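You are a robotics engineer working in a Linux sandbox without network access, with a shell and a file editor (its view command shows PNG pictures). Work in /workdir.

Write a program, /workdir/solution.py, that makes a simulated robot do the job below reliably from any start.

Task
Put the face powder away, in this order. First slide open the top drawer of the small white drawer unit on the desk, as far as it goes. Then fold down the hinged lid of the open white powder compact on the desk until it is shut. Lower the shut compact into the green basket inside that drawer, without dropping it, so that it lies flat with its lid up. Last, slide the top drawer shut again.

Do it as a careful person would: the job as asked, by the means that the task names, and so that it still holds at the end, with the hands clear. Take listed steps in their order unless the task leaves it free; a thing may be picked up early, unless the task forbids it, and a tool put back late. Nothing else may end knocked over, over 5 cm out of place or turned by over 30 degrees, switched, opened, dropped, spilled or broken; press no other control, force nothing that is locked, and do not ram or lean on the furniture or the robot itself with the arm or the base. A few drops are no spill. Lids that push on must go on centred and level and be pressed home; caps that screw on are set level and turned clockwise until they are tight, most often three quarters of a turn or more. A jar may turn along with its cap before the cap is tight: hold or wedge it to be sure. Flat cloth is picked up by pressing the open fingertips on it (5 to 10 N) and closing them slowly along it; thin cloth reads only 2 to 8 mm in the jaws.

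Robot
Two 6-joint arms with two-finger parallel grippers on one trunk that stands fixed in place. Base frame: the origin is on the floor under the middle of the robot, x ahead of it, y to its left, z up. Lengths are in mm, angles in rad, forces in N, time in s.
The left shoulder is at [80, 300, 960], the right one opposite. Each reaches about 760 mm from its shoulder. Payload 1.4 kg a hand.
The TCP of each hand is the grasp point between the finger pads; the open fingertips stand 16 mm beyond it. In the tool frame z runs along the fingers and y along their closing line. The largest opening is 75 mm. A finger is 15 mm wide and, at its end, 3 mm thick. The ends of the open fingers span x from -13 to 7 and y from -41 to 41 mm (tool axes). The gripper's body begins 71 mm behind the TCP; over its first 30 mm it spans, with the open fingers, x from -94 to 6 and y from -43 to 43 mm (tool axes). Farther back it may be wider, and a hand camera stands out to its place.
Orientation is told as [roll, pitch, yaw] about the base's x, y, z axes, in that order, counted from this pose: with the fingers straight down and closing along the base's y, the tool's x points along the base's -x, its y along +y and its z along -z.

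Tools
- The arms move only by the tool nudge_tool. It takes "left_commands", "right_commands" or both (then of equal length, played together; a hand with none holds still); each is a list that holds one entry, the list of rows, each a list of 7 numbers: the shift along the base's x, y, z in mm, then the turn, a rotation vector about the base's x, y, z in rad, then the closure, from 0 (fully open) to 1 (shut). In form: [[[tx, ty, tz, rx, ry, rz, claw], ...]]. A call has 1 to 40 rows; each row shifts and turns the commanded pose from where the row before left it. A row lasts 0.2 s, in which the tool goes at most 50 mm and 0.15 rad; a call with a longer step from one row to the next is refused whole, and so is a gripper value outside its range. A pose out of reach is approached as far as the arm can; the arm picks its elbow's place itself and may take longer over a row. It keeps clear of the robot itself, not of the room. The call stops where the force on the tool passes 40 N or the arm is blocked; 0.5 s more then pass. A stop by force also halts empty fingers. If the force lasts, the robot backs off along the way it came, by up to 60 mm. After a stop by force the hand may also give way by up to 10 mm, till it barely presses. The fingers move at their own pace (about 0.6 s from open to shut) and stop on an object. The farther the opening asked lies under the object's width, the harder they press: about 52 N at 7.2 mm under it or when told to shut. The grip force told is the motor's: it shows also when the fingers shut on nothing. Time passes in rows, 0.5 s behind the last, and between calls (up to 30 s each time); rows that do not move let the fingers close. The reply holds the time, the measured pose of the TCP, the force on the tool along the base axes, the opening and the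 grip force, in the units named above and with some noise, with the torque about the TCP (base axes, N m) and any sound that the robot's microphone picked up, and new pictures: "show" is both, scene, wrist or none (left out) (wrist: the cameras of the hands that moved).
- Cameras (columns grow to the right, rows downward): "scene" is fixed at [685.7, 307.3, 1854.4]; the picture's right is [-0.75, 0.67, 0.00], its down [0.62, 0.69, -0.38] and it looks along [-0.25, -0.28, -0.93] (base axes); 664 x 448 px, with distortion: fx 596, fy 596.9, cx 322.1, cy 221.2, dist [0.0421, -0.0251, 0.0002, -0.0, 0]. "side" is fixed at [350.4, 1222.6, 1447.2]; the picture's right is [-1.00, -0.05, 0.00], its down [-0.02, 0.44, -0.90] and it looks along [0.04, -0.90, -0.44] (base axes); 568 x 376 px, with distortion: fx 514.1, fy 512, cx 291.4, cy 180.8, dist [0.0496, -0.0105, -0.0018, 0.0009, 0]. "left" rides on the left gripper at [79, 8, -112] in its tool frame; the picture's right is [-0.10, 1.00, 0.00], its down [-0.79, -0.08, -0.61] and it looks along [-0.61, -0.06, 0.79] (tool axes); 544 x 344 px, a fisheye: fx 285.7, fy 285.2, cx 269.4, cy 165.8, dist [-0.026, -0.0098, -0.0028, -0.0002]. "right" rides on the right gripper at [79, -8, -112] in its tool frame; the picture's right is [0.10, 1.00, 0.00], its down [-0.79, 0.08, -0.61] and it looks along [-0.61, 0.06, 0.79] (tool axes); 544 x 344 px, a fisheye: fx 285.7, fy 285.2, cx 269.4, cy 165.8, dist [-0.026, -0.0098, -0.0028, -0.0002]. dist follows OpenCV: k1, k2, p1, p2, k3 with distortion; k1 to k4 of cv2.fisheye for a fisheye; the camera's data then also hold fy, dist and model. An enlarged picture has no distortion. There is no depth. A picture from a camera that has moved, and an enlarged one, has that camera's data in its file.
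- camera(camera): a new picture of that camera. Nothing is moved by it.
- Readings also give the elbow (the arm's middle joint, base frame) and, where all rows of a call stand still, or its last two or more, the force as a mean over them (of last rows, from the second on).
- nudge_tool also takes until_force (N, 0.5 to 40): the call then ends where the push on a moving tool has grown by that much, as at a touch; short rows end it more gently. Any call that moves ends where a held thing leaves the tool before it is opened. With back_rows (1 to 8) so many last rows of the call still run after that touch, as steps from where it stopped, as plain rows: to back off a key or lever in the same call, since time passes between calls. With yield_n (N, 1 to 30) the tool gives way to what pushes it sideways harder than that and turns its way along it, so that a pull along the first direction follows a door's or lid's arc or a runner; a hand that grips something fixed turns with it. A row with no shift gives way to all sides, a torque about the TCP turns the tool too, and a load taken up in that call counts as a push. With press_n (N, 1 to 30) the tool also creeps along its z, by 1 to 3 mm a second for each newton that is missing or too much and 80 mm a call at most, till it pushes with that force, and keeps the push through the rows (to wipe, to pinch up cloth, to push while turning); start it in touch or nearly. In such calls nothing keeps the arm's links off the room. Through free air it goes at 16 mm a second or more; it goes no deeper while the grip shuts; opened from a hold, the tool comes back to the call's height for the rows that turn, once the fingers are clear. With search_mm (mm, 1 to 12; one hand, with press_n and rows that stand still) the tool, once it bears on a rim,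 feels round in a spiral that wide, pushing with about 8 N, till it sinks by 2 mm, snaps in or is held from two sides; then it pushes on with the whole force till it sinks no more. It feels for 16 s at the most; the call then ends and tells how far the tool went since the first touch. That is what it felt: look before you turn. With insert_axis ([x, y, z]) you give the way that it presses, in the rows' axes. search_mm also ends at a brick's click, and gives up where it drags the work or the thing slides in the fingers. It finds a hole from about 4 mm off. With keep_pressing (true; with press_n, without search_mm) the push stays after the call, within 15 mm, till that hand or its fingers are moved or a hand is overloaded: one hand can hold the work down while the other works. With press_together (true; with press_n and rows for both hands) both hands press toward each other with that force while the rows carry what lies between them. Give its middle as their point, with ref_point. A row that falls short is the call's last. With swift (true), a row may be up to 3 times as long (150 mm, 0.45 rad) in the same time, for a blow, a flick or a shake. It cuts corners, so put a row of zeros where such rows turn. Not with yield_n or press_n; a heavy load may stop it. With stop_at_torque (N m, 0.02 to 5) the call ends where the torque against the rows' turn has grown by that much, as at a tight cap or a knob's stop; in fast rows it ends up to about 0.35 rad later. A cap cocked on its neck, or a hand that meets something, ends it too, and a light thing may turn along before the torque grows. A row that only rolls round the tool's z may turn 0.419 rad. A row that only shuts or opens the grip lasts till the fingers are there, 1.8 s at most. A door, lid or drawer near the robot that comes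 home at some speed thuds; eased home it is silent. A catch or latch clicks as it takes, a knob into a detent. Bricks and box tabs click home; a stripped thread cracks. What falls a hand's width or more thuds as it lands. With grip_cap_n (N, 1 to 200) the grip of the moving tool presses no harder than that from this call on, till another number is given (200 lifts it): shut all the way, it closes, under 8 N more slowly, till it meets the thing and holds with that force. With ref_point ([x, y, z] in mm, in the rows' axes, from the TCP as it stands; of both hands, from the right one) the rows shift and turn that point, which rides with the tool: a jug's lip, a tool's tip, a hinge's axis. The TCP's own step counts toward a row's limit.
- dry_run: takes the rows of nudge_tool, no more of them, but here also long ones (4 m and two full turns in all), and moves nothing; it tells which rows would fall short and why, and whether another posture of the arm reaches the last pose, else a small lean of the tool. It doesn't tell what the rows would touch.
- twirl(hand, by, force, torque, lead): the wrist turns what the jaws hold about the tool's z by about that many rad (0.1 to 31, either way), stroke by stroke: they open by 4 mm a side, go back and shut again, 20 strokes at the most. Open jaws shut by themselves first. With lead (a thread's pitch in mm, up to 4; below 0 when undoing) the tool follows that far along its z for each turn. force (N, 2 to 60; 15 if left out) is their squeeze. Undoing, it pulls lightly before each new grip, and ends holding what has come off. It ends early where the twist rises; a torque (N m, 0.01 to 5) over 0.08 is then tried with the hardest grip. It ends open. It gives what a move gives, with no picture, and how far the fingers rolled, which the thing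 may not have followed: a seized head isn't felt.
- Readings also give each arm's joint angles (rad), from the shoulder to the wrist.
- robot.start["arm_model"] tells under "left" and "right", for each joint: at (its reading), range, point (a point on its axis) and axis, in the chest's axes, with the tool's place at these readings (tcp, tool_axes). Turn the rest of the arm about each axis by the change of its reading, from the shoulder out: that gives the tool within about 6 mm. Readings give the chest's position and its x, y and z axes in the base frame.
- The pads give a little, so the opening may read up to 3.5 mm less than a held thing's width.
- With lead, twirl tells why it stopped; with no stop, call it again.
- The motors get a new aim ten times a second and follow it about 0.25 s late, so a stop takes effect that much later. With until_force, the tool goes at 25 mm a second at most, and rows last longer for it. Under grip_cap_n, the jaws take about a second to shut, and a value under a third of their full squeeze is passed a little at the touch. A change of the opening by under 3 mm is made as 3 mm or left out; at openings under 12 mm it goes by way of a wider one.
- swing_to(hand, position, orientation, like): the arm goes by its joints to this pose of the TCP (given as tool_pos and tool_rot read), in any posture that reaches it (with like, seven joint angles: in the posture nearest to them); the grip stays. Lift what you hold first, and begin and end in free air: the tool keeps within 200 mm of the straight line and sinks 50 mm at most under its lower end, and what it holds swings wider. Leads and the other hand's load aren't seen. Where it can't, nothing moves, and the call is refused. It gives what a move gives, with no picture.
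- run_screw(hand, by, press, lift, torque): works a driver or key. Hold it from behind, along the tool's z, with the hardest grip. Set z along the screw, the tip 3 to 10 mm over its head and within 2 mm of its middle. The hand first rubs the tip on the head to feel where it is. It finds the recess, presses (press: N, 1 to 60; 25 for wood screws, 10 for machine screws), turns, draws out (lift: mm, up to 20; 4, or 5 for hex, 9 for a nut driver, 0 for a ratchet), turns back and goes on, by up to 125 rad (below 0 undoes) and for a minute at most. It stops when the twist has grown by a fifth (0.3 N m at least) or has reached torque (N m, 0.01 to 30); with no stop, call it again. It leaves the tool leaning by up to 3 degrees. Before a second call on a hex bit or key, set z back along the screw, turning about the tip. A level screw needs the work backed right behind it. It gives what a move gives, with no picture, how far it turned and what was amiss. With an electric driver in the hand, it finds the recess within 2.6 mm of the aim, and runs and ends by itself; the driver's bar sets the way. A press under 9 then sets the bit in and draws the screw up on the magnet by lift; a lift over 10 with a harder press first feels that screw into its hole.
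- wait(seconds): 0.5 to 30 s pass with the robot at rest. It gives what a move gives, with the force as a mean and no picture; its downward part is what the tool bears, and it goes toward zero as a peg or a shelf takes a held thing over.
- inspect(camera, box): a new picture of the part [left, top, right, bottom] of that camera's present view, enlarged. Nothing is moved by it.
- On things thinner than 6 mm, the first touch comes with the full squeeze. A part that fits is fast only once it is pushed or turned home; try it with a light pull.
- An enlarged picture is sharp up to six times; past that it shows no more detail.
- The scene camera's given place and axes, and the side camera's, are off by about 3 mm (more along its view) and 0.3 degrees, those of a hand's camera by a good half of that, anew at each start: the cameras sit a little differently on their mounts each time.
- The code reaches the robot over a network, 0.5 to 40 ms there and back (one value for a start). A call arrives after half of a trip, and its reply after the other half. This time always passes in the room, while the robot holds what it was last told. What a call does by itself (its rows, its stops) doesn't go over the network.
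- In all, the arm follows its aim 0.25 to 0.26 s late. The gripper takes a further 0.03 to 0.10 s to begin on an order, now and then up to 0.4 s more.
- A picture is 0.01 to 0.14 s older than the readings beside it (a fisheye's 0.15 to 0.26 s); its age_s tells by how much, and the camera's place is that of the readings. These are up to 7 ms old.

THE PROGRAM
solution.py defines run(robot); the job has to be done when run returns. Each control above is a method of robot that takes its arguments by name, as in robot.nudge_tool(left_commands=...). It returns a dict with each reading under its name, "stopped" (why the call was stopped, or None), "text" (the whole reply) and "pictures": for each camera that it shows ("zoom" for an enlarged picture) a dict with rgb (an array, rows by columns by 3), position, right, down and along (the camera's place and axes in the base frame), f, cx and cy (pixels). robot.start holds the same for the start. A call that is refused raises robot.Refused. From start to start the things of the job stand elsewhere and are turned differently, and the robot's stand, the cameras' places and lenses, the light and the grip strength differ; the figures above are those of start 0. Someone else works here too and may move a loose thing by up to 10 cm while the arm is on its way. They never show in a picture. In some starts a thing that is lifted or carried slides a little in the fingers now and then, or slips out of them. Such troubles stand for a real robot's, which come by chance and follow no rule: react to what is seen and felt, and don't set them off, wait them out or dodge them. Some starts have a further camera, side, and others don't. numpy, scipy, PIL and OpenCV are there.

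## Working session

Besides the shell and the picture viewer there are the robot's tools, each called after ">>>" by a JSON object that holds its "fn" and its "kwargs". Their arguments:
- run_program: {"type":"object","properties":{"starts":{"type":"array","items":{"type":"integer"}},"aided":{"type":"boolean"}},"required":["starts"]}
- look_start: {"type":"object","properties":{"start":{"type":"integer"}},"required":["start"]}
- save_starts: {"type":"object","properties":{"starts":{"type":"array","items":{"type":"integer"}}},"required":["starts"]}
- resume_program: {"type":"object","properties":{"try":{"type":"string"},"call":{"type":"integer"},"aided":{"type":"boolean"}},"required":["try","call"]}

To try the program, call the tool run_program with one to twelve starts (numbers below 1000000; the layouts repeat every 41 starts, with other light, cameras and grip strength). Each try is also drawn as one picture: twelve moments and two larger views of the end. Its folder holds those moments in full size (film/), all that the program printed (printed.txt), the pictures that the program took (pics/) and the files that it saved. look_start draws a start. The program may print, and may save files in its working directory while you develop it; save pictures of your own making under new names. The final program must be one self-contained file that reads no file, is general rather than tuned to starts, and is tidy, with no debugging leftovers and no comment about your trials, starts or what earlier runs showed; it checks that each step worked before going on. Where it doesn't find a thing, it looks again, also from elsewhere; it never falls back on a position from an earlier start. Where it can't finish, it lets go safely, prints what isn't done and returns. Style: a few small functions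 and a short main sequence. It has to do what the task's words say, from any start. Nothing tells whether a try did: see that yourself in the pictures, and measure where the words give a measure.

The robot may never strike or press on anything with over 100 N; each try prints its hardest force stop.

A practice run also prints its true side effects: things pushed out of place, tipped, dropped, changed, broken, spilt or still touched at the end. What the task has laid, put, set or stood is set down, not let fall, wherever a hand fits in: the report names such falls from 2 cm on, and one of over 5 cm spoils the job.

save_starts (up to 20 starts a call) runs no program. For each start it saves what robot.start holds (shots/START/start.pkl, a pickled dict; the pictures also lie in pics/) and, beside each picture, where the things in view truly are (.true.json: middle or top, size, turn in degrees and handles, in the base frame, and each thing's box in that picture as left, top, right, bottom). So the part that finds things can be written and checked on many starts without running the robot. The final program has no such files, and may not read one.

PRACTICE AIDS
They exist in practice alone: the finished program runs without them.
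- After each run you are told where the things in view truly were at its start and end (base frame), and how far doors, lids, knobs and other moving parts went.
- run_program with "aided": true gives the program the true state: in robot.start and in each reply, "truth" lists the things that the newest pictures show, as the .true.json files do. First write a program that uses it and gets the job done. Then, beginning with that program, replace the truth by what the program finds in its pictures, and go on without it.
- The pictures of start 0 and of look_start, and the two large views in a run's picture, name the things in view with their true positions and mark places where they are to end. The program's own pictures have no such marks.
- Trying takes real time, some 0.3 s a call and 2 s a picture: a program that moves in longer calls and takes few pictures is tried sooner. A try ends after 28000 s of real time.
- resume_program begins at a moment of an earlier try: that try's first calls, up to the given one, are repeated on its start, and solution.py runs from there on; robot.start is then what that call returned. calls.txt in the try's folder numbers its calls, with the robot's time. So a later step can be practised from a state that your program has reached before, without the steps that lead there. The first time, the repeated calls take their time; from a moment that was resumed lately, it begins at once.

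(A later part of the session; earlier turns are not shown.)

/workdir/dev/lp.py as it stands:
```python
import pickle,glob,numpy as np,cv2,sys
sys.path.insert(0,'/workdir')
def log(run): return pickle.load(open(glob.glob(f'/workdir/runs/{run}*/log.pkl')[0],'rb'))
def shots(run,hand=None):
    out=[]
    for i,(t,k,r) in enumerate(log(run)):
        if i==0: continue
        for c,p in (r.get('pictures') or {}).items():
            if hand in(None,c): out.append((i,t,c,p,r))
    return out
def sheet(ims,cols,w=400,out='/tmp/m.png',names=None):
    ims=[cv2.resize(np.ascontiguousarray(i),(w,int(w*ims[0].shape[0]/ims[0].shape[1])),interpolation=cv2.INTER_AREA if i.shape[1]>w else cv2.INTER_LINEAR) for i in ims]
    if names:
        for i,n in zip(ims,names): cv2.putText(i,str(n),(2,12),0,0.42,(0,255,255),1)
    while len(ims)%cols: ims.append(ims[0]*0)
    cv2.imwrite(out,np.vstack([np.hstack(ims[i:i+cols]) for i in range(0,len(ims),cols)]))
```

>>> {"fn": "run_program", "kwargs": {"starts": [3,0,1,2], "aided": true}}

```text
start 3: the program ran to its end; ended at 194 s after 131 calls; force stops 1, the hardest at 40 N; side effects: none; picture: runs/012_start3/film.png
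truly, at the start (base frame, mm): face drawer middle [815.0, -320.0, 939.0], slid to 0.0 (shut 0.0, open 320.0); setting powder compact lid middle [395.0, 313.0, 758.0], turned to 100.0 degrees (shut 0.0, open 125.0); setting powder compact middle [428.0, 332.0, 724.0], turned 120.0 degrees; green basket middle [713.0, -268.0, 948.0], turned -45.0 degrees; champagne-cased red lipstick middle [571.0, -210.0, 772.0], turned -144.0 degrees; lilac-cased currant lipstick middle [570.0, -212.0, 752.0], turned -136.0 degrees; champagne-cased red lipstick cap middle [594.0, -240.0, 771.0], turned -144.0 degrees; clear-capped coral lipstick cap middle [552.0, -172.0, 756.0], turned 49.0 degrees; clear-capped coral lipstick bullet middle [552.0, -172.0, 757.0], slid to 33.0 (shut -1.0, open 34.0); navy-cased mocha lipstick cap middle [480.0, -128.0, 740.0], turned -152.0 degrees; clear-capped coral lipstick sleeve middle [567.0, -184.0, 759.0], turned to 810.0 degrees (shut 0.0, open 810.0); clear-capped coral lipstick middle [580.0, -195.0, 761.0], turned 49.0 degrees; lilac-cased currant lipstick cap middle [596.0, -239.0, 752.0], turned -136.0 degrees; pink-cased rose lipstick cap middle [434.0, -85.0, 760.0], turned -141.0 degrees; navy-cased mocha lipstick middle [465.0, -98.0, 740.0], turned -152.0 degrees; red liquid lipstick middle [590.0, -181.0, 754.0], turned -137.0 degrees
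truly, at the end (base frame, mm): face drawer middle [815.0, -320.0, 939.0], slid to 0.0 (shut 0.0, open 320.0); setting powder compact lid middle [714.0, -268.0, 932.0], turned to -0.0 degrees (shut 0.0, open 125.0); setting powder compact middle [714.0, -268.0, 926.0], turned -133.0 degrees; green basket middle [714.0, -268.0, 948.0], turned -45.0 degrees; mulberry lip cream middle [651.0, -60.0, 783.0], turned -138.0 degrees; gold-cased chestnut lipstick middle [614.0, -91.0, 757.0], turned -138.0 degrees; lip balm tube cap middle [550.0, -32.0, 763.0], turned -142.0 degrees; coral lip gloss middle [647.0, -103.0, 757.0], turned -141.0 degrees; mauve-cased crimson lipstick middle [579.0, -143.0, 758.0], turned -137.0 degrees; gold-capped cinnamon lipstick middle [639.0, -65.0, 757.0], turned -141.0 degrees; black-cased berry liquid lipstick middle [612.0, -144.0, 756.0], turned -139.0 degrees; mulberry lip cream cap middle [664.0, -75.0, 778.0], turned -138.0 degrees; pale pink lip gloss cap middle [562.0, 3.0, 759.0], turned -141.0 degrees; gold-cased chestnut lipstick cap middle [641.0, -122.0, 757.0], turned -138.0 degrees; lip drawer middle [589.0, -94.0, 747.0], slid to 320.0 (shut 0.0, open 320.0); rust lip liner cap middle [529.0, -83.0, 754.0], turned -111.0 degrees
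truly, parts that move: face drawer slides from 0 (shut) to 320 (open) mm: 0 at the start, 0 to 320 on the way, 0 at the end; setting powder compact lid turns from 0 (shut) to 125 (open) degrees: 100 at the start, 0 to 100 on the way, -0 at the end; clear-capped coral lipstick bullet slides from -1 (shut) to 34 (open) mm: 33 at the start, 33 to 33 on the way, 33 at the end; clear-capped coral lipstick sleeve turns from 0 (shut) to 810 (open) degrees: 810 at the start, 810 to 810 on the way, 810 at the end; clear-capped dusky pink lipstick sleeve turns from 0 (shut) to 540 (open) degrees: 270 at the start, 270 to 270 on the way, 270 at the end; clear-capped dusky pink lipstick bullet slides from -1 (shut) to 23 (open) mm: 11 at the start, 11 to 11 on the way, 11 at the end; lip drawer slides from 0 (shut) to 320 (open) mm: 320 at the start, 320 to 320 on the way, 320 at the end; blush compact lid turns from 0 (shut) to 125 (open) degrees: -0 at the start, -0 to -0 on the way, -0 at the end

start 0: the program ran to its end; ended at 185 s after 130 calls; force stops 1, the hardest at 40 N; side effects: none; picture: runs/012_start0/film.png
truly, at the start (base frame, mm): face drawer middle [815.0, -249.0, 939.0], slid to 0.0 (shut 0.0, open 320.0); setting powder compact lid middle [400.0, 401.0, 758.0], turned to 100.0 degrees (shut 0.0, open 125.0); setting powder compact middle [366.0, 386.0, 724.0], turned -66.0 degrees; green basket middle [757.0, -213.0, 948.0], turned -45.0 degrees; champagne-cased red lipstick middle [571.0, -140.0, 772.0], turned -144.0 degrees; champagne-cased red lipstick cap middle [594.0, -169.0, 771.0], turned -144.0 degrees; rose lip tint middle [523.0, 97.0, 751.0], turned -140.0 degrees; lilac-cased currant lipstick middle [570.0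, -142.0, 752.0], turned -136.0 degrees; lilac-cased currant lipstick cap middle [596.0, -168.0, 752.0], turned -136.0 degrees; clear lip gloss middle [579.0, 131.0, 752.0], turned -138.0 degrees; pale pink lip gloss middle [546.0, 94.0, 759.0], turned -141.0 degrees; mini lip gloss middle [518.0, 87.0, 738.0], turned -136.0 degrees; clear-capped coral lipstick sleeve middle [567.0, -114.0, 759.0], turned to 810.0 degrees (shut 0.0, open 810.0); clear-capped coral lipstick middle [580.0, -125.0, 761.0], turned 49.0 degrees; yellow lip oil middle [564.0, 98.0, 755.0], turned -145.0 degrees; white basket middle [629.0, 361.0, 748.0], turned -132.0 degrees
truly, at the end (base frame, mm): face drawer middle [815.0, -249.0, 939.0], slid to 0.0 (shut 0.0, open 320.0); setting powder compact lid middle [752.0, -210.0, 932.0], turned to -0.0 degrees (shut 0.0, open 125.0); setting powder compact middle [752.0, -210.0, 926.0], turned -131.0 degrees; green basket middle [755.0, -217.0, 948.0], turned -45.0 degrees; mulberry lip cream middle [651.0, 11.0, 783.0], turned -138.0 degrees; gold-cased chestnut lipstick middle [614.0, -21.0, 757.0], turned -138.0 degrees; lip balm tube cap middle [550.0, 39.0, 763.0], turned -142.0 degrees; mauve-cased crimson lipstick middle [579.0, -72.0, 758.0], turned -137.0 degrees; coral lip gloss middle [647.0, -33.0, 757.0], turned -141.0 degrees; black-cased berry liquid lipstick middle [612.0, -73.0, 756.0], turned -139.0 degrees; gold-capped cinnamon lipstick middle [639.0, 5.0, 757.0], turned -141.0 degrees; lip drawer middle [589.0, -23.0, 747.0], slid to 320.0 (shut 0.0, open 320.0); pale pink lip gloss cap middle [562.0, 74.0, 759.0], turned -141.0 degrees; gold-cased chestnut lipstick cap middle [641.0, -52.0, 757.0], turned -138.0 degrees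; rust lip liner cap middle [529.0, -12.0, 754.0], turned -111.0 degrees; mulberry lip cream cap middle [664.0, -4.0, 778.0], turned -138.0 degrees
truly, parts that move: face drawer slides from 0 (shut) to 320 (open) mm: 0 at the start, 0 to 320 on the way, 0 at the end; setting powder compact lid turns from 0 (shut) to 125 (open) degrees: 100 at the start, -0 to 100 on the way, -0 at the end; clear-capped coral lipstick sleeve turns from 0 (shut) to 810 (open) degrees: 810 at the start, 810 to 810 on the way, 810 at the end; clear-capped coral lipstick bullet slides from -1 (shut) to 34 (open) mm: 33 at the start, 33 to 33 on the way, 33 at the end; clear-capped dusky pink lipstick bullet slides from -1 (shut) to 23 (open) mm: 11 at the start, 11 to 11 on the way, 11 at the end; clear-capped dusky pink lipstick sleeve turns from 0 (shut) to 540 (open) degrees: 270 at the start, 270 to 270 on the way, 270 at the end; lip drawer slides from 0 (shut) to 320 (open) mm: 320 at the start, 320 to 320 on the way, 320 at the end; blush compact lid turns from 0 (shut) to 125 (open) degrees: -0 at the start, -0 to -0 on the way, -0 at the end

start 1: the program ran to its end; ended at 197 s after 138 calls; force stops 1, the hardest at 40 N; side effects: none; picture: runs/012_start1/film.png
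truly, at the start (base frame, mm): face drawer middle [850.0, -285.0, 939.0], slid to 0.0 (shut 0.0, open 320.0); setting powder compact lid middle [471.0, 257.0, 758.0], turned to 100.0 degrees (shut 0.0, open 125.0); setting powder compact middle [436.0, 267.0, 724.0], turned -106.0 degrees; green basket middle [839.0, -214.0, 948.0], turned 137.0 degrees; champagne-cased red lipstick middle [607.0, -175.0, 772.0], turned -144.0 degrees; lilac-cased currant lipstick middle [605.0, -177.0, 752.0], turned -136.0 degrees; champagne-cased red lipstick cap middle [629.0, -204.0, 771.0], turned -144.0 degrees; navy-cased mocha lipstick cap middle [516.0, -92.0, 740.0], turned -152.0 degrees; clear-capped coral lipstick cap middle [588.0, -137.0, 756.0], turned 49.0 degrees; clear-capped coral lipstick bullet middle [587.0, -136.0, 757.0], slid to 33.0 (shut -1.0, open 34.0); clear-capped coral lipstick sleeve middle [602.0, -149.0, 759.0], turned to 810.0 degrees (shut 0.0, open 810.0); pink-cased rose lipstick cap middle [469.0, -49.0, 760.0], turned -141.0 degrees; lilac-cased currant lipstick cap middle [631.0, -204.0, 752.0], turned -136.0 degrees; clear-capped coral lipstick middle [615.0, -160.0, 761.0], turned 49.0 degrees; navy-cased mocha lipstick middle [500.0, -63.0, 740.0], turned -152.0 degrees; red liquid lipstick middle [626.0, -146.0, 754.0], turned -137.0 degrees
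truly, at the end (base frame, mm): face drawer middle [850.0, -285.0, 939.0], slid to 0.0 (shut 0.0, open 320.0); setting powder compact lid middle [814.0, -217.0, 932.0], turned to -0.0 degrees (shut 0.0, open 125.0); setting powder compact middle [814.0, -217.0, 926.0], turned -139.0 degrees; green basket middle [828.0, -213.0, 948.0], turned 135.0 degrees; mulberry lip cream middle [686.0, -25.0, 783.0], turned -138.0 degrees; gold-cased chestnut lipstick middle [649.0, -56.0, 757.0], turned -138.0 degrees; lip balm tube cap middle [585.0, 4.0, 763.0], turned -142.0 degrees; mauve-cased crimson lipstick middle [615.0, -108.0, 758.0], turned -137.0 degrees; clear-capped dusky pink lipstick cap middle [558.0, -30.0, 758.0], turned -117.0 degrees; pale pink lip gloss cap middle [597.0, 38.0, 759.0], turned -141.0 degrees; rust lip liner cap middle [564.0, -47.0, 754.0], turned -111.0 degrees; black-cased berry liquid lipstick middle [647.0, -109.0, 756.0], turned -139.0 degrees; coral lip gloss middle [683.0, -68.0, 757.0], turned -141.0 degrees; gold-capped cinnamon lipstick middle [675.0, -30.0, 757.0], turned -141.0 degrees; lip drawer middle [624.0, -58.0, 747.0], slid to 320.0 (shut 0.0, open 320.0); clear-capped dusky pink lipstick bullet middle [555.0, -28.0, 758.0], slid to 11.0 (shut -1.0, open 23.0)
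truly, parts that move: face drawer slides from 0 (shut) to 320 (open) mm: 0 at the start, 0 to 320 on the way, 0 at the end; setting powder compact lid turns from 0 (shut) to 125 (open) degrees: 100 at the start, -0 to 100 on the way, -0 at the end; clear-capped coral lipstick bullet slides from -1 (shut) to 34 (open) mm: 33 at the start, 33 to 33 on the way, 33 at the end; clear-capped coral lipstick sleeve turns from 0 (shut) to 810 (open) degrees: 810 at the start, 810 to 810 on the way, 810 at the end; clear-capped dusky pink lipstick sleeve turns from 0 (shut) to 540 (open) degrees: 270 at the start, 270 to 270 on the way, 270 at the end; clear-capped dusky pink lipstick bullet slides from -1 (shut) to 23 (open) mm: 11 at the start, 11 to 11 on the way, 11 at the end; lip drawer slides from 0 (shut) to 320 (open) mm: 320 at the start, 320 to 320 on the way, 320 at the end; clear-capped taupe lipstick sleeve turns from 0 (shut) to 540 (open) degrees: 0 at the start, 0 to 0 on the way, 0 at the end

start 2: the program ran to its end; ended at 184 s after 127 calls; force stops 1, the hardest at 40 N; side effects: none; picture: runs/012_start2/film.png
truly, at the start (base frame, mm): face drawer middle [850.0, -285.0, 939.0], slid to 0.0 (shut 0.0, open 320.0); setting powder compact lid middle [450.0, 132.0, 758.0], turned to 100.0 degrees (shut 0.0, open 125.0); setting powder compact middle [414.0, 127.0, 724.0], turned -82.0 degrees; champagne-cased red lipstick middle [607.0, -175.0, 772.0], turned -144.0 degrees; lilac-cased currant lipstick middle [605.0, -177.0, 752.0], turned -136.0 degrees; champagne-cased red lipstick cap middle [629.0, -204.0, 771.0], turned -144.0 degrees; navy-cased mocha lipstick cap middle [516.0, -92.0, 740.0], turned -152.0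 degrees; clear-capped coral lipstick cap middle [588.0, -137.0, 756.0], turned 49.0 degrees; clear-capped coral lipstick bullet middle [587.0, -136.0, 757.0], slid to 33.0 (shut -1.0, open 34.0); clear-capped coral lipstick sleeve middle [602.0, -149.0, 759.0], turned to 810.0 degrees (shut 0.0, open 810.0); lilac-cased currant lipstick cap middle [631.0, -204.0, 752.0], turned -136.0 degrees; pink-cased rose lipstick cap middle [469.0, -49.0, 760.0], turned -141.0 degrees; clear-capped coral lipstick middle [615.0, -160.0, 761.0], turned 49.0 degrees; copper lip gloss middle [606.0, -154.0, 738.0], turned -138.0 degrees; navy-cased mocha lipstick middle [500.0, -63.0, 740.0], turned -152.0 degrees; copper lip gloss cap middle [620.0, -170.0, 738.0], turned -138.0 degrees
truly, at the end (base frame, mm): face drawer middle [850.0, -285.0, 939.0], slid to 0.0 (shut 0.0, open 320.0); setting powder compact lid middle [814.0, -194.0, 932.0], turned to -0.0 degrees (shut 0.0, open 125.0); setting powder compact middle [814.0, -194.0, 926.0], turned -141.0 degrees; green basket middle [814.0, -198.0, 948.0], turned -48.0 degrees; mulberry lip cream middle [686.0, -25.0, 783.0], turned -138.0 degrees; gold-cased chestnut lipstick middle [649.0, -56.0, 757.0], turned -138.0 degrees; lip balm tube cap middle [585.0, 4.0, 763.0], turned -142.0 degrees; mauve-cased crimson lipstick middle [615.0, -108.0, 758.0], turned -137.0 degrees; coral lip gloss middle [683.0, -68.0, 757.0], turned -141.0 degrees; gold-capped cinnamon lipstick middle [675.0, -30.0, 757.0], turned -141.0 degrees; black-cased berry liquid lipstick middle [647.0, -109.0, 756.0], turned -139.0 degrees; pale pink lip gloss cap middle [597.0, 38.0, 759.0], turned -141.0 degrees; rust lip liner cap middle [564.0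, -47.0, 754.0], turned -111.0 degrees; clear-capped dusky pink lipstick cap middle [558.0, -30.0, 758.0], turned -117.0 degrees; lip drawer middle [624.0, -58.0, 747.0], slid to 320.0 (shut 0.0, open 320.0); gold-cased chestnut lipstick cap middle [677.0, -87.0, 757.0], turned -138.0 degrees
truly, parts that move: face drawer slides from 0 (shut) to 320 (open) mm: 0 at the start, 0 to 320 on the way, 0 at the end; setting powder compact lid turns from 0 (shut) to 125 (open) degrees: 100 at the start, -0 to 100 on the way, -0 at the end; clear-capped coral lipstick bullet slides from -1 (shut) to 34 (open) mm: 33 at the start, 33 to 33 on the way, 33 at the end; clear-capped coral lipstick sleeve turns from 0 (shut) to 810 (open) degrees: 810 at the start, 810 to 810 on the way, 810 at the end; clear-capped dusky pink lipstick sleeve turns from 0 (shut) to 540 (open) degrees: 270 at the start, 270 to 270 on the way, 270 at the end; clear-capped dusky pink lipstick bullet slides from -1 (shut) to 23 (open) mm: 11 at the start, 11 to 11 on the way, 11 at the end; lip drawer slides from 0 (shut) to 320 (open) mm: 320 at the start, 320 to 320 on the way, 320 at the end; green eyeshadow palette lid turns from 0 (shut) to 125 (open) degrees: -0 at the start, -0 to -0 on the way, -0 at the end
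```

```bash
cd /workdir; for s in 0 1 2 3; do echo == $s; grep -E '!|BASKET|lies_in' runs/012_start$s/trace.txt | cut -c1-190; done; grep -A40 'lies_in_basket/look_at' runs/012_start3/trace.txt | cut -c1-200
```

```text
== 0
      = search BASKET [520,21,927] y133 L0 tilt[-2.8 -2.3] s0.90 e1192
 64 press_lid t96 d[0,0,-10] p[392,373,748] F[-4,-2,12] g0  !heard: click 
      = fit BASKET [526,15,926] y135 L0 tilt[-1.1  0. ] s0.92 e737
      = fit BASKET [526,14,927] y135 L0 tilt[-1.3 -0.1] s0.93 e1400
      = fit BASKET [527,15,927] y135 L0 tilt[-1.7 -0.2] s0.94 e1801
      = fit BASKET [527,14,926] y135 L0 tilt[-1.   0.6] s0.93 e1231
107 lies_in_basket/look_at t149 d[0,0,0] p[531,0,1092] F[4,-3,2] g75   D320 C[526,16,926] y139 t0 L-0 B[529,10] y-45
      = fit BASKET [530,3,934] y135 L0 tilt[3.6 2.8] s0.75 e678
125 shut_drawer/slide t179 d[8,-8,0] p[650,-94,970] F[-16,-3,2] g9  !heard: thud 
127 shut_drawer/slide t182 d[8,-9,0] p[649,-93,971] F[1,2,0] g9 !stopped in row 4 (right hand): the force on the tool passed its limit at 40 N (the readings are from after the !stops so far:
128 shut_drawer/slide t182 d[0,0,0] p[649,-93,970] F[-1,0,0] g9  !stops so far: 1, the hardest at 40 N 
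129 shut_drawer/slide t184 d[0,0,0] p[650,-93,969] F[-1,0,0] g50  !stops so far: 1, the hardest at 40 N 
130 shut_drawer t185 d[-78,79,1] p[577,-18,962] F[2,2,-3] g50  !stops so far: 1, the hardest at 40 N 
== 1
      = search BASKET [609,7,933] y141 L0 tilt[-1.7  0.2] s0.92 e1603
 74 press_lid t109 d[0,0,-10] p[395,297,747] F[-3,1,15] g0  !heard: click 
      = fit BASKET [608,10,924] y139 L0 tilt[-3.3  1.6] s0.86 e499
      = fit BASKET [607,14,923] y141 L0 tilt[-3.3  2.2] s0.94 e446
      = fit BASKET [0,0,0] y0 L0 tilt[0. 0.] s0.00 e0
      = fit BASKET [0,0,0] y0 L0 tilt[0. 0.] s0.00 e0
115 lies_in_basket/look_at t160 d[0,0,0] p[582,-1,1085] F[5,-4,1] g75   D320 C[588,10,926] y131 t0 L-0 B[602,13] y135
      = fit BASKET [599,25,928] y137 L0 tilt[-5.7  2.2] s0.69 e436
134 shut_drawer/slide t192 d[9,-8,0] p[700,-127,949] F[-25,-4,3] g9  !heard: thud 
135 shut_drawer/slide t193 d[9,-8,0] p[698,-126,950] F[-1,0,1] g9 !stopped in row 4 (right hand): the force on the tool passed its limit at 40 N (the readings are from after the !stops so fa
136 shut_drawer/slide t194 d[0,0,0] p[698,-126,950] F[-2,0,0] g9  !stops so far: 1, the hardest at 40 N 
137 shut_drawer/slide t195 d[0,0,0] p[699,-126,948] F[-2,0,0] g50  !stops so far: 1, the hardest at 40 N 
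138 shut_drawer t197 d[-78,78,1] p[624,-50,941] F[5,2,-2] g50  !stops so far: 1, the hardest at 40 N 
== 2
      = search BASKET [589,24,927] y136 L0 tilt[0.7 2.5] s0.95 e1802
 68 press_lid t102 d[0,0,-10] p[400,294,747] F[-3,0,10] g0  !heard: click 
      = fit BASKET [588,28,921] y135 L0 tilt[-2.7  3.3] s0.87 e511
      = fit BASKET [587,25,921] y135 L0 tilt[-1.3  2.9] s0.95 e323
      = fit BASKET [0,0,0] y0 L0 tilt[0. 0.] s0.00 e0
      = fit BASKET [0,0,0] y0 L0 tilt[0. 0.] s0.00 e0
106 lies_in_basket/look_at t149 d[0,0,0] p[582,14,1088] F[4,-2,2] g75   D320 C[588,32,926] y129 t0 L-0 B[588,28] y-48
      = fit BASKET [586,28,925] y136 L0 tilt[1.9 4.5] s0.74 e599
123 shut_drawer/slide t179 d[9,-8,0] p[700,-131,953] F[-17,-3,1] g9  !heard: thud 
124 shut_drawer/slide t180 d[8,-8,0] p[699,-131,954] F[-1,0,1] g9 !stopped in row 4 (right hand): the force on the tool passed its limit at 40 N (the readings are from after the !stops so fa
125 shut_drawer/slide t181 d[0,0,0] p[699,-130,954] F[-3,-1,0] g9  !stops so far: 1, the hardest at 40 N 
126 shut_drawer/slide t182 d[0,0,0] p[699,-130,953] F[-2,-1,0] g50  !stops so far: 1, the hardest at 40 N 
127 shut_drawer t184 d[-78,78,1] p[625,-52,941] F[5,3,-3] g50  !stops so far: 1, the hardest at 40 N 
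== 3
      = search BASKET [477,-44,932] y134 L0 tilt[ 0.3 -3.1] s0.86 e782
 66 press_lid t106 d[0,0,-10] p[406,315,748] F[-3,0,11] g0  !heard: click 
      = fit BASKET [484,-45,930] y134 L0 tilt[-0.  -0.6] s0.86 e470
      = fit BASKET [484,-44,929] y135 L0 tilt[-0.1 -0.5] s0.83 e347
      = fit BASKET [486,-45,929] y135 L0 tilt[-1.2 -1.3] s0.90 e368
      = fit BASKET [0,0,0] y0 L0 tilt[0. 0.] s0.00 e0
109 lies_in_basket/look_at t158 d[0,0,0] p[470,-55,1089] F[3,-2,0] g75   D320 C[487,-41,926] y137 t0 L-0 B[487,-42] y-45
      = fit BASKET [481,-42,935] y133 L0 tilt[-0.7 -1.3] s0.72 e525
126 shut_drawer/slide t188 d[9,-8,0] p[655,-168,972] F[-15,0,3] g9  !heard: thud 
128 shut_drawer/slide t190 d[8,-9,0] p[654,-168,973] F[1,1,-1] g9 !stopped in row 4 (right hand): the force on the tool passed its limit at 40 N (the readings are from after the !stops so fa
129 shut_drawer/slide t191 d[0,0,0] p[654,-167,972] F[-1,2,0] g9  !stops so far: 1, the hardest at 40 N 
130 shut_drawer/slide t192 d[0,0,0] p[655,-169,971] F[0,-1,0] g50  !stops so far: 1, the hardest at 40 N 
131 shut_drawer t194 d[-78,79,2] p[580,-89,966] F[5,3,-4] g50  !stops so far: 1, the hardest at 40 N 
109 lies_in_basket/look_at t158 d[0,0,0] p[470,-55,1089] F[3,-2,0] g75   D320 C[487,-41,926] y137 t0 L-0 B[487,-42] y-45
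      = search COMPACT [488,-53,929] y136 L-2 tilt[2.2 0.4] s0.94 e453
      = fit BASKET [481,-42,935] y133 L0 tilt[-0.7 -1.3] s0.72 e525
110 travel t164 d[-180,535,-85] p[284,479,1008] F[-4,-3,-3] g75  
111 shut_drawer t165 d[-1,0,4] p[320,-361,1032] F[-1,1,-4] g50  
112 shut_drawer t168 d[64,462,46] p[383,99,1082] F[-3,-7,-4] g50  
113 shut_drawer t170 d[1,2,-114] p[386,102,968] F[-1,-4,2] g50  
114 shut_drawer/take_handle t171 d[8,-11,0] p[394,93,963] F[-1,4,-5] g50  
115 shut_drawer/take_handle t172 d[1,-2,5] p[394,90,967] F[1,4,-3] g50  
116 shut_drawer/take_handle t173 d[32,-32,1] p[426,60,971] F[1,4,-3] g50  
117 take_handle/grip t174 d[0,0,0] p[426,60,969] F[0,1,0] g9  
118 take_handle/grip t175 d[0,0,0] p[426,60,969] F[-1,0,0] g9  
119 shut_drawer/slide t177 d[43,-42,-2] p[461,25,970] F[-3,3,2] g9  
120 shut_drawer/slide t178 d[42,-42,0] p[505,-18,970] F[-3,3,0] g9  
121 shut_drawer/slide t180 d[42,-42,1] p[547,-61,971] F[-7,-2,0] g9  
122 shut_drawer/slide t182 d[42,-43,0] p[589,-102,972] F[-6,0,1] g9  
123 shut_drawer/slide t184 d[40,-40,1] p[630,-143,972] F[-10,-1,2] g9  
124 shut_drawer/slide t185 d[9,-8,0] p[638,-152,972] F[-9,-1,1] g9  
125 shut_drawer/slide t186 d[8,-9,0] p[646,-160,972] F[-9,0,2] g9  
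126 shut_drawer/slide t188 d[9,-8,0] p[655,-168,972] F[-15,0,3] g9  !heard: thud 
127 shut_drawer/slide t189 d[9,-8,0] p[656,-169,972] F[-27,-2,5] g9  
128 shut_drawer/slide t190 d[8,-9,0] p[654,-168,973] F[1,1,-1] g9 !stopped in row 4 (right hand): the force on the tool passed its limit at 40 N (the readings are from after the !stops so far: 1, the 
129 shut_drawer/slide t191 d[0,0,0] p[654,-167,972] F[-1,2,0] g9  !stops so far: 1, the hardest at 40 N 
130 shut_drawer/slide t192 d[0,0,0] p[655,-169,971] F[0,-1,0] g50  !stops so far: 1, the hardest at 40 N 
131 shut_drawer t194 d[-78,79,2] p[580,-89,966] F[5,3,-4] g50  !stops so far: 1, the hardest at 40 N 
```

View /workdir/runs/012_start1/film.png

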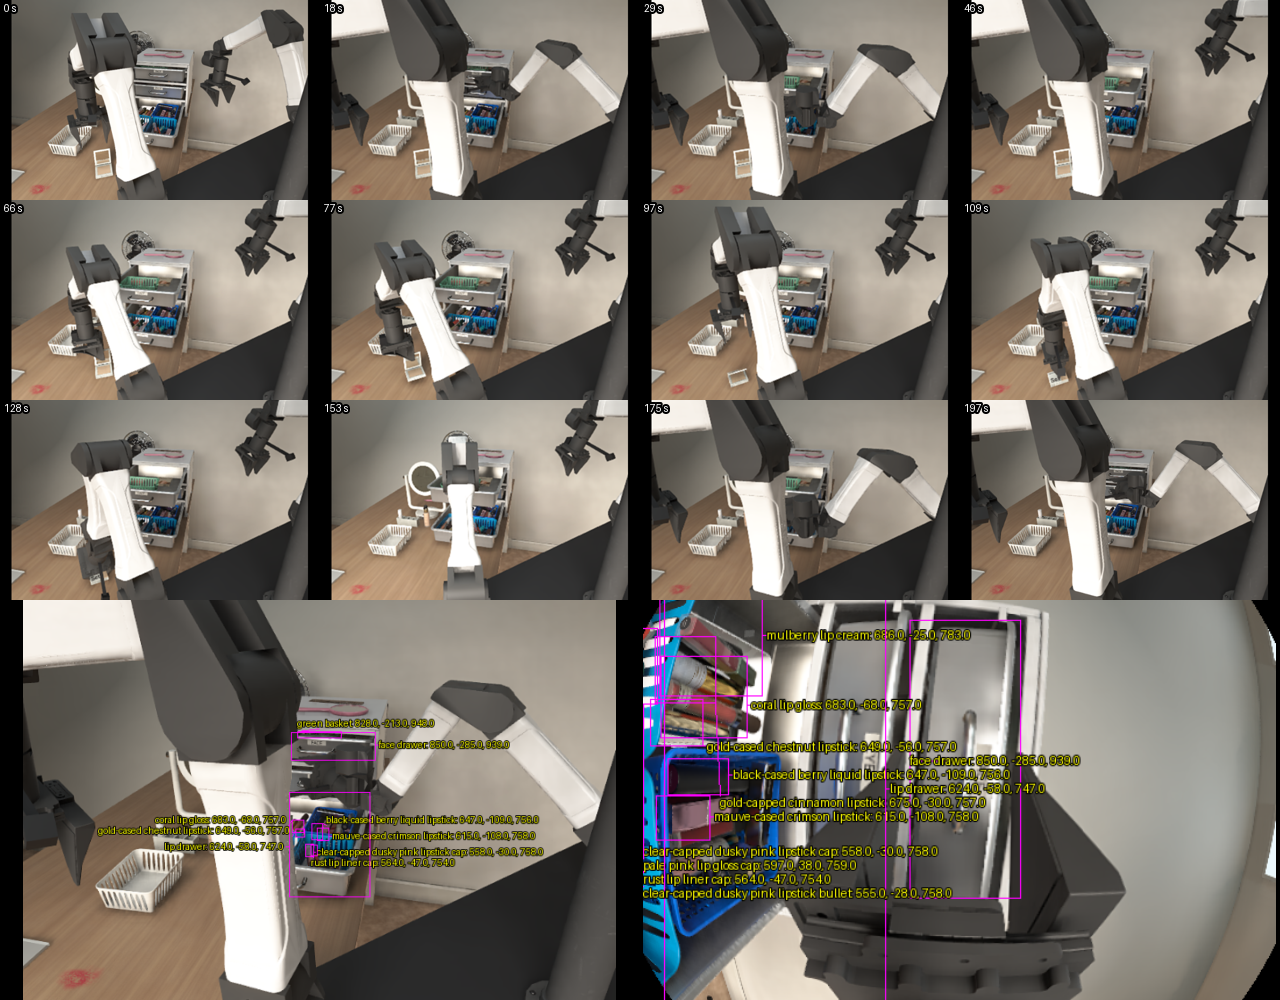

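```bash
cd /workdir; python3 - <<'E'
import sys; sys.path.insert(0,'dev')
import lp,cv2,glob,numpy as np
ims=[];nm=[]
for s in (0,1,2,3):
    for i,t,c,p,r in lp.shots(f'012_start{s}'):
        if t.startswith('lay_down'): ims.append(p['rgb'][...,::-1].copy()); nm.append(f'{s} {i}')
lp.sheet(ims,4,400,names=nm)
E
grep -A22 'lay_down/travel' runs/012_start1/trace.txt | cut -c1-150
```

```text
 93 lay_down/travel t134 d[24,5,273] p[428,300,1053] F[-3,-2,-4] g60  
 94 lay_down/travel t137 d[172,-267,-23] p[601,37,1035] F[-13,6,-6] g60  
 95 lay_down t138 d[0,0,0] p[600,36,1035] F[-8,4,-3] g60   D320 C[611,30,1022] y138 t12 L0 B[612,13] y137
      = fit BASKET [608,10,924] y139 L0 tilt[-3.3  1.6] s0.86 e499
 96 lay_down t140 d[-17,-18,-14] p[585,20,1021] F[2,0,0] g60  
 97 lay_down t141 d[-1,-2,-35] p[583,17,992] F[3,-1,3] g60  
 98 lay_down t142 d[1,1,-6] p[583,18,981] F[-12,6,-6] g60  
 99 lay_down t142 d[1,1,5] p[584,18,983] F[-11,6,-5] g60  
100 lay_down t143 d[0,0,0] p[584,18,983] F[-7,3,-3] g60   D320 C[593,12,969] y133 t5 L0 B[612,13] y137
      = fit BASKET [607,14,923] y141 L0 tilt[-3.3  2.2] s0.94 e446
101 lay_down t144 d[0,0,-22] p[586,19,963] F[-9,4,-4] g60  
102 lay_down t145 d[0,0,0] p[586,19,963] F[-6,5,-3] g60   D320 C[595,14,948] y133 t4 L0 B[612,13] y137
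      = fit BASKET [0,0,0] y0 L0 tilt[0. 0.] s0.00 e0
103 lay_down t146 d[-2,-1,-22] p[588,16,946] F[6,-2,2] g60  
104 lay_down t147 d[-4,3,-5] p[586,16,946] F[7,-4,3] g60  
105 lay_down t148 d[-2,2,-5] p[583,17,944] F[-7,6,3] g60  
106 lay_down t149 d[0,0,0] p[583,17,944] F[-4,2,1] g60   D320 C[591,13,929] y133 t4 L-0 B[610,13] y137
      = fit BASKET [0,0,0] y0 L0 tilt[0. 0.] s0.00 e0
107 lay_down t150 d[0,0,-8] p[587,14,942] F[-8,3,0] g60  
108 lay_down t151 d[0,0,0] p[586,15,942] F[-6,3,1] g68  
109 lay_down t152 d[0,0,8] p[583,16,943] F[1,1,0] g68  
110 lay_down t153 d[1,2,18] p[580,20,944] F[7,-5,3] g68  
111 lay_down t154 d[4,-2,42] p[581,19,981] F[-2,0,-1] g68  
112 lay_down t155 d[3,0,40] p[584,18,1019] F[-7,2,-4] g68  
```

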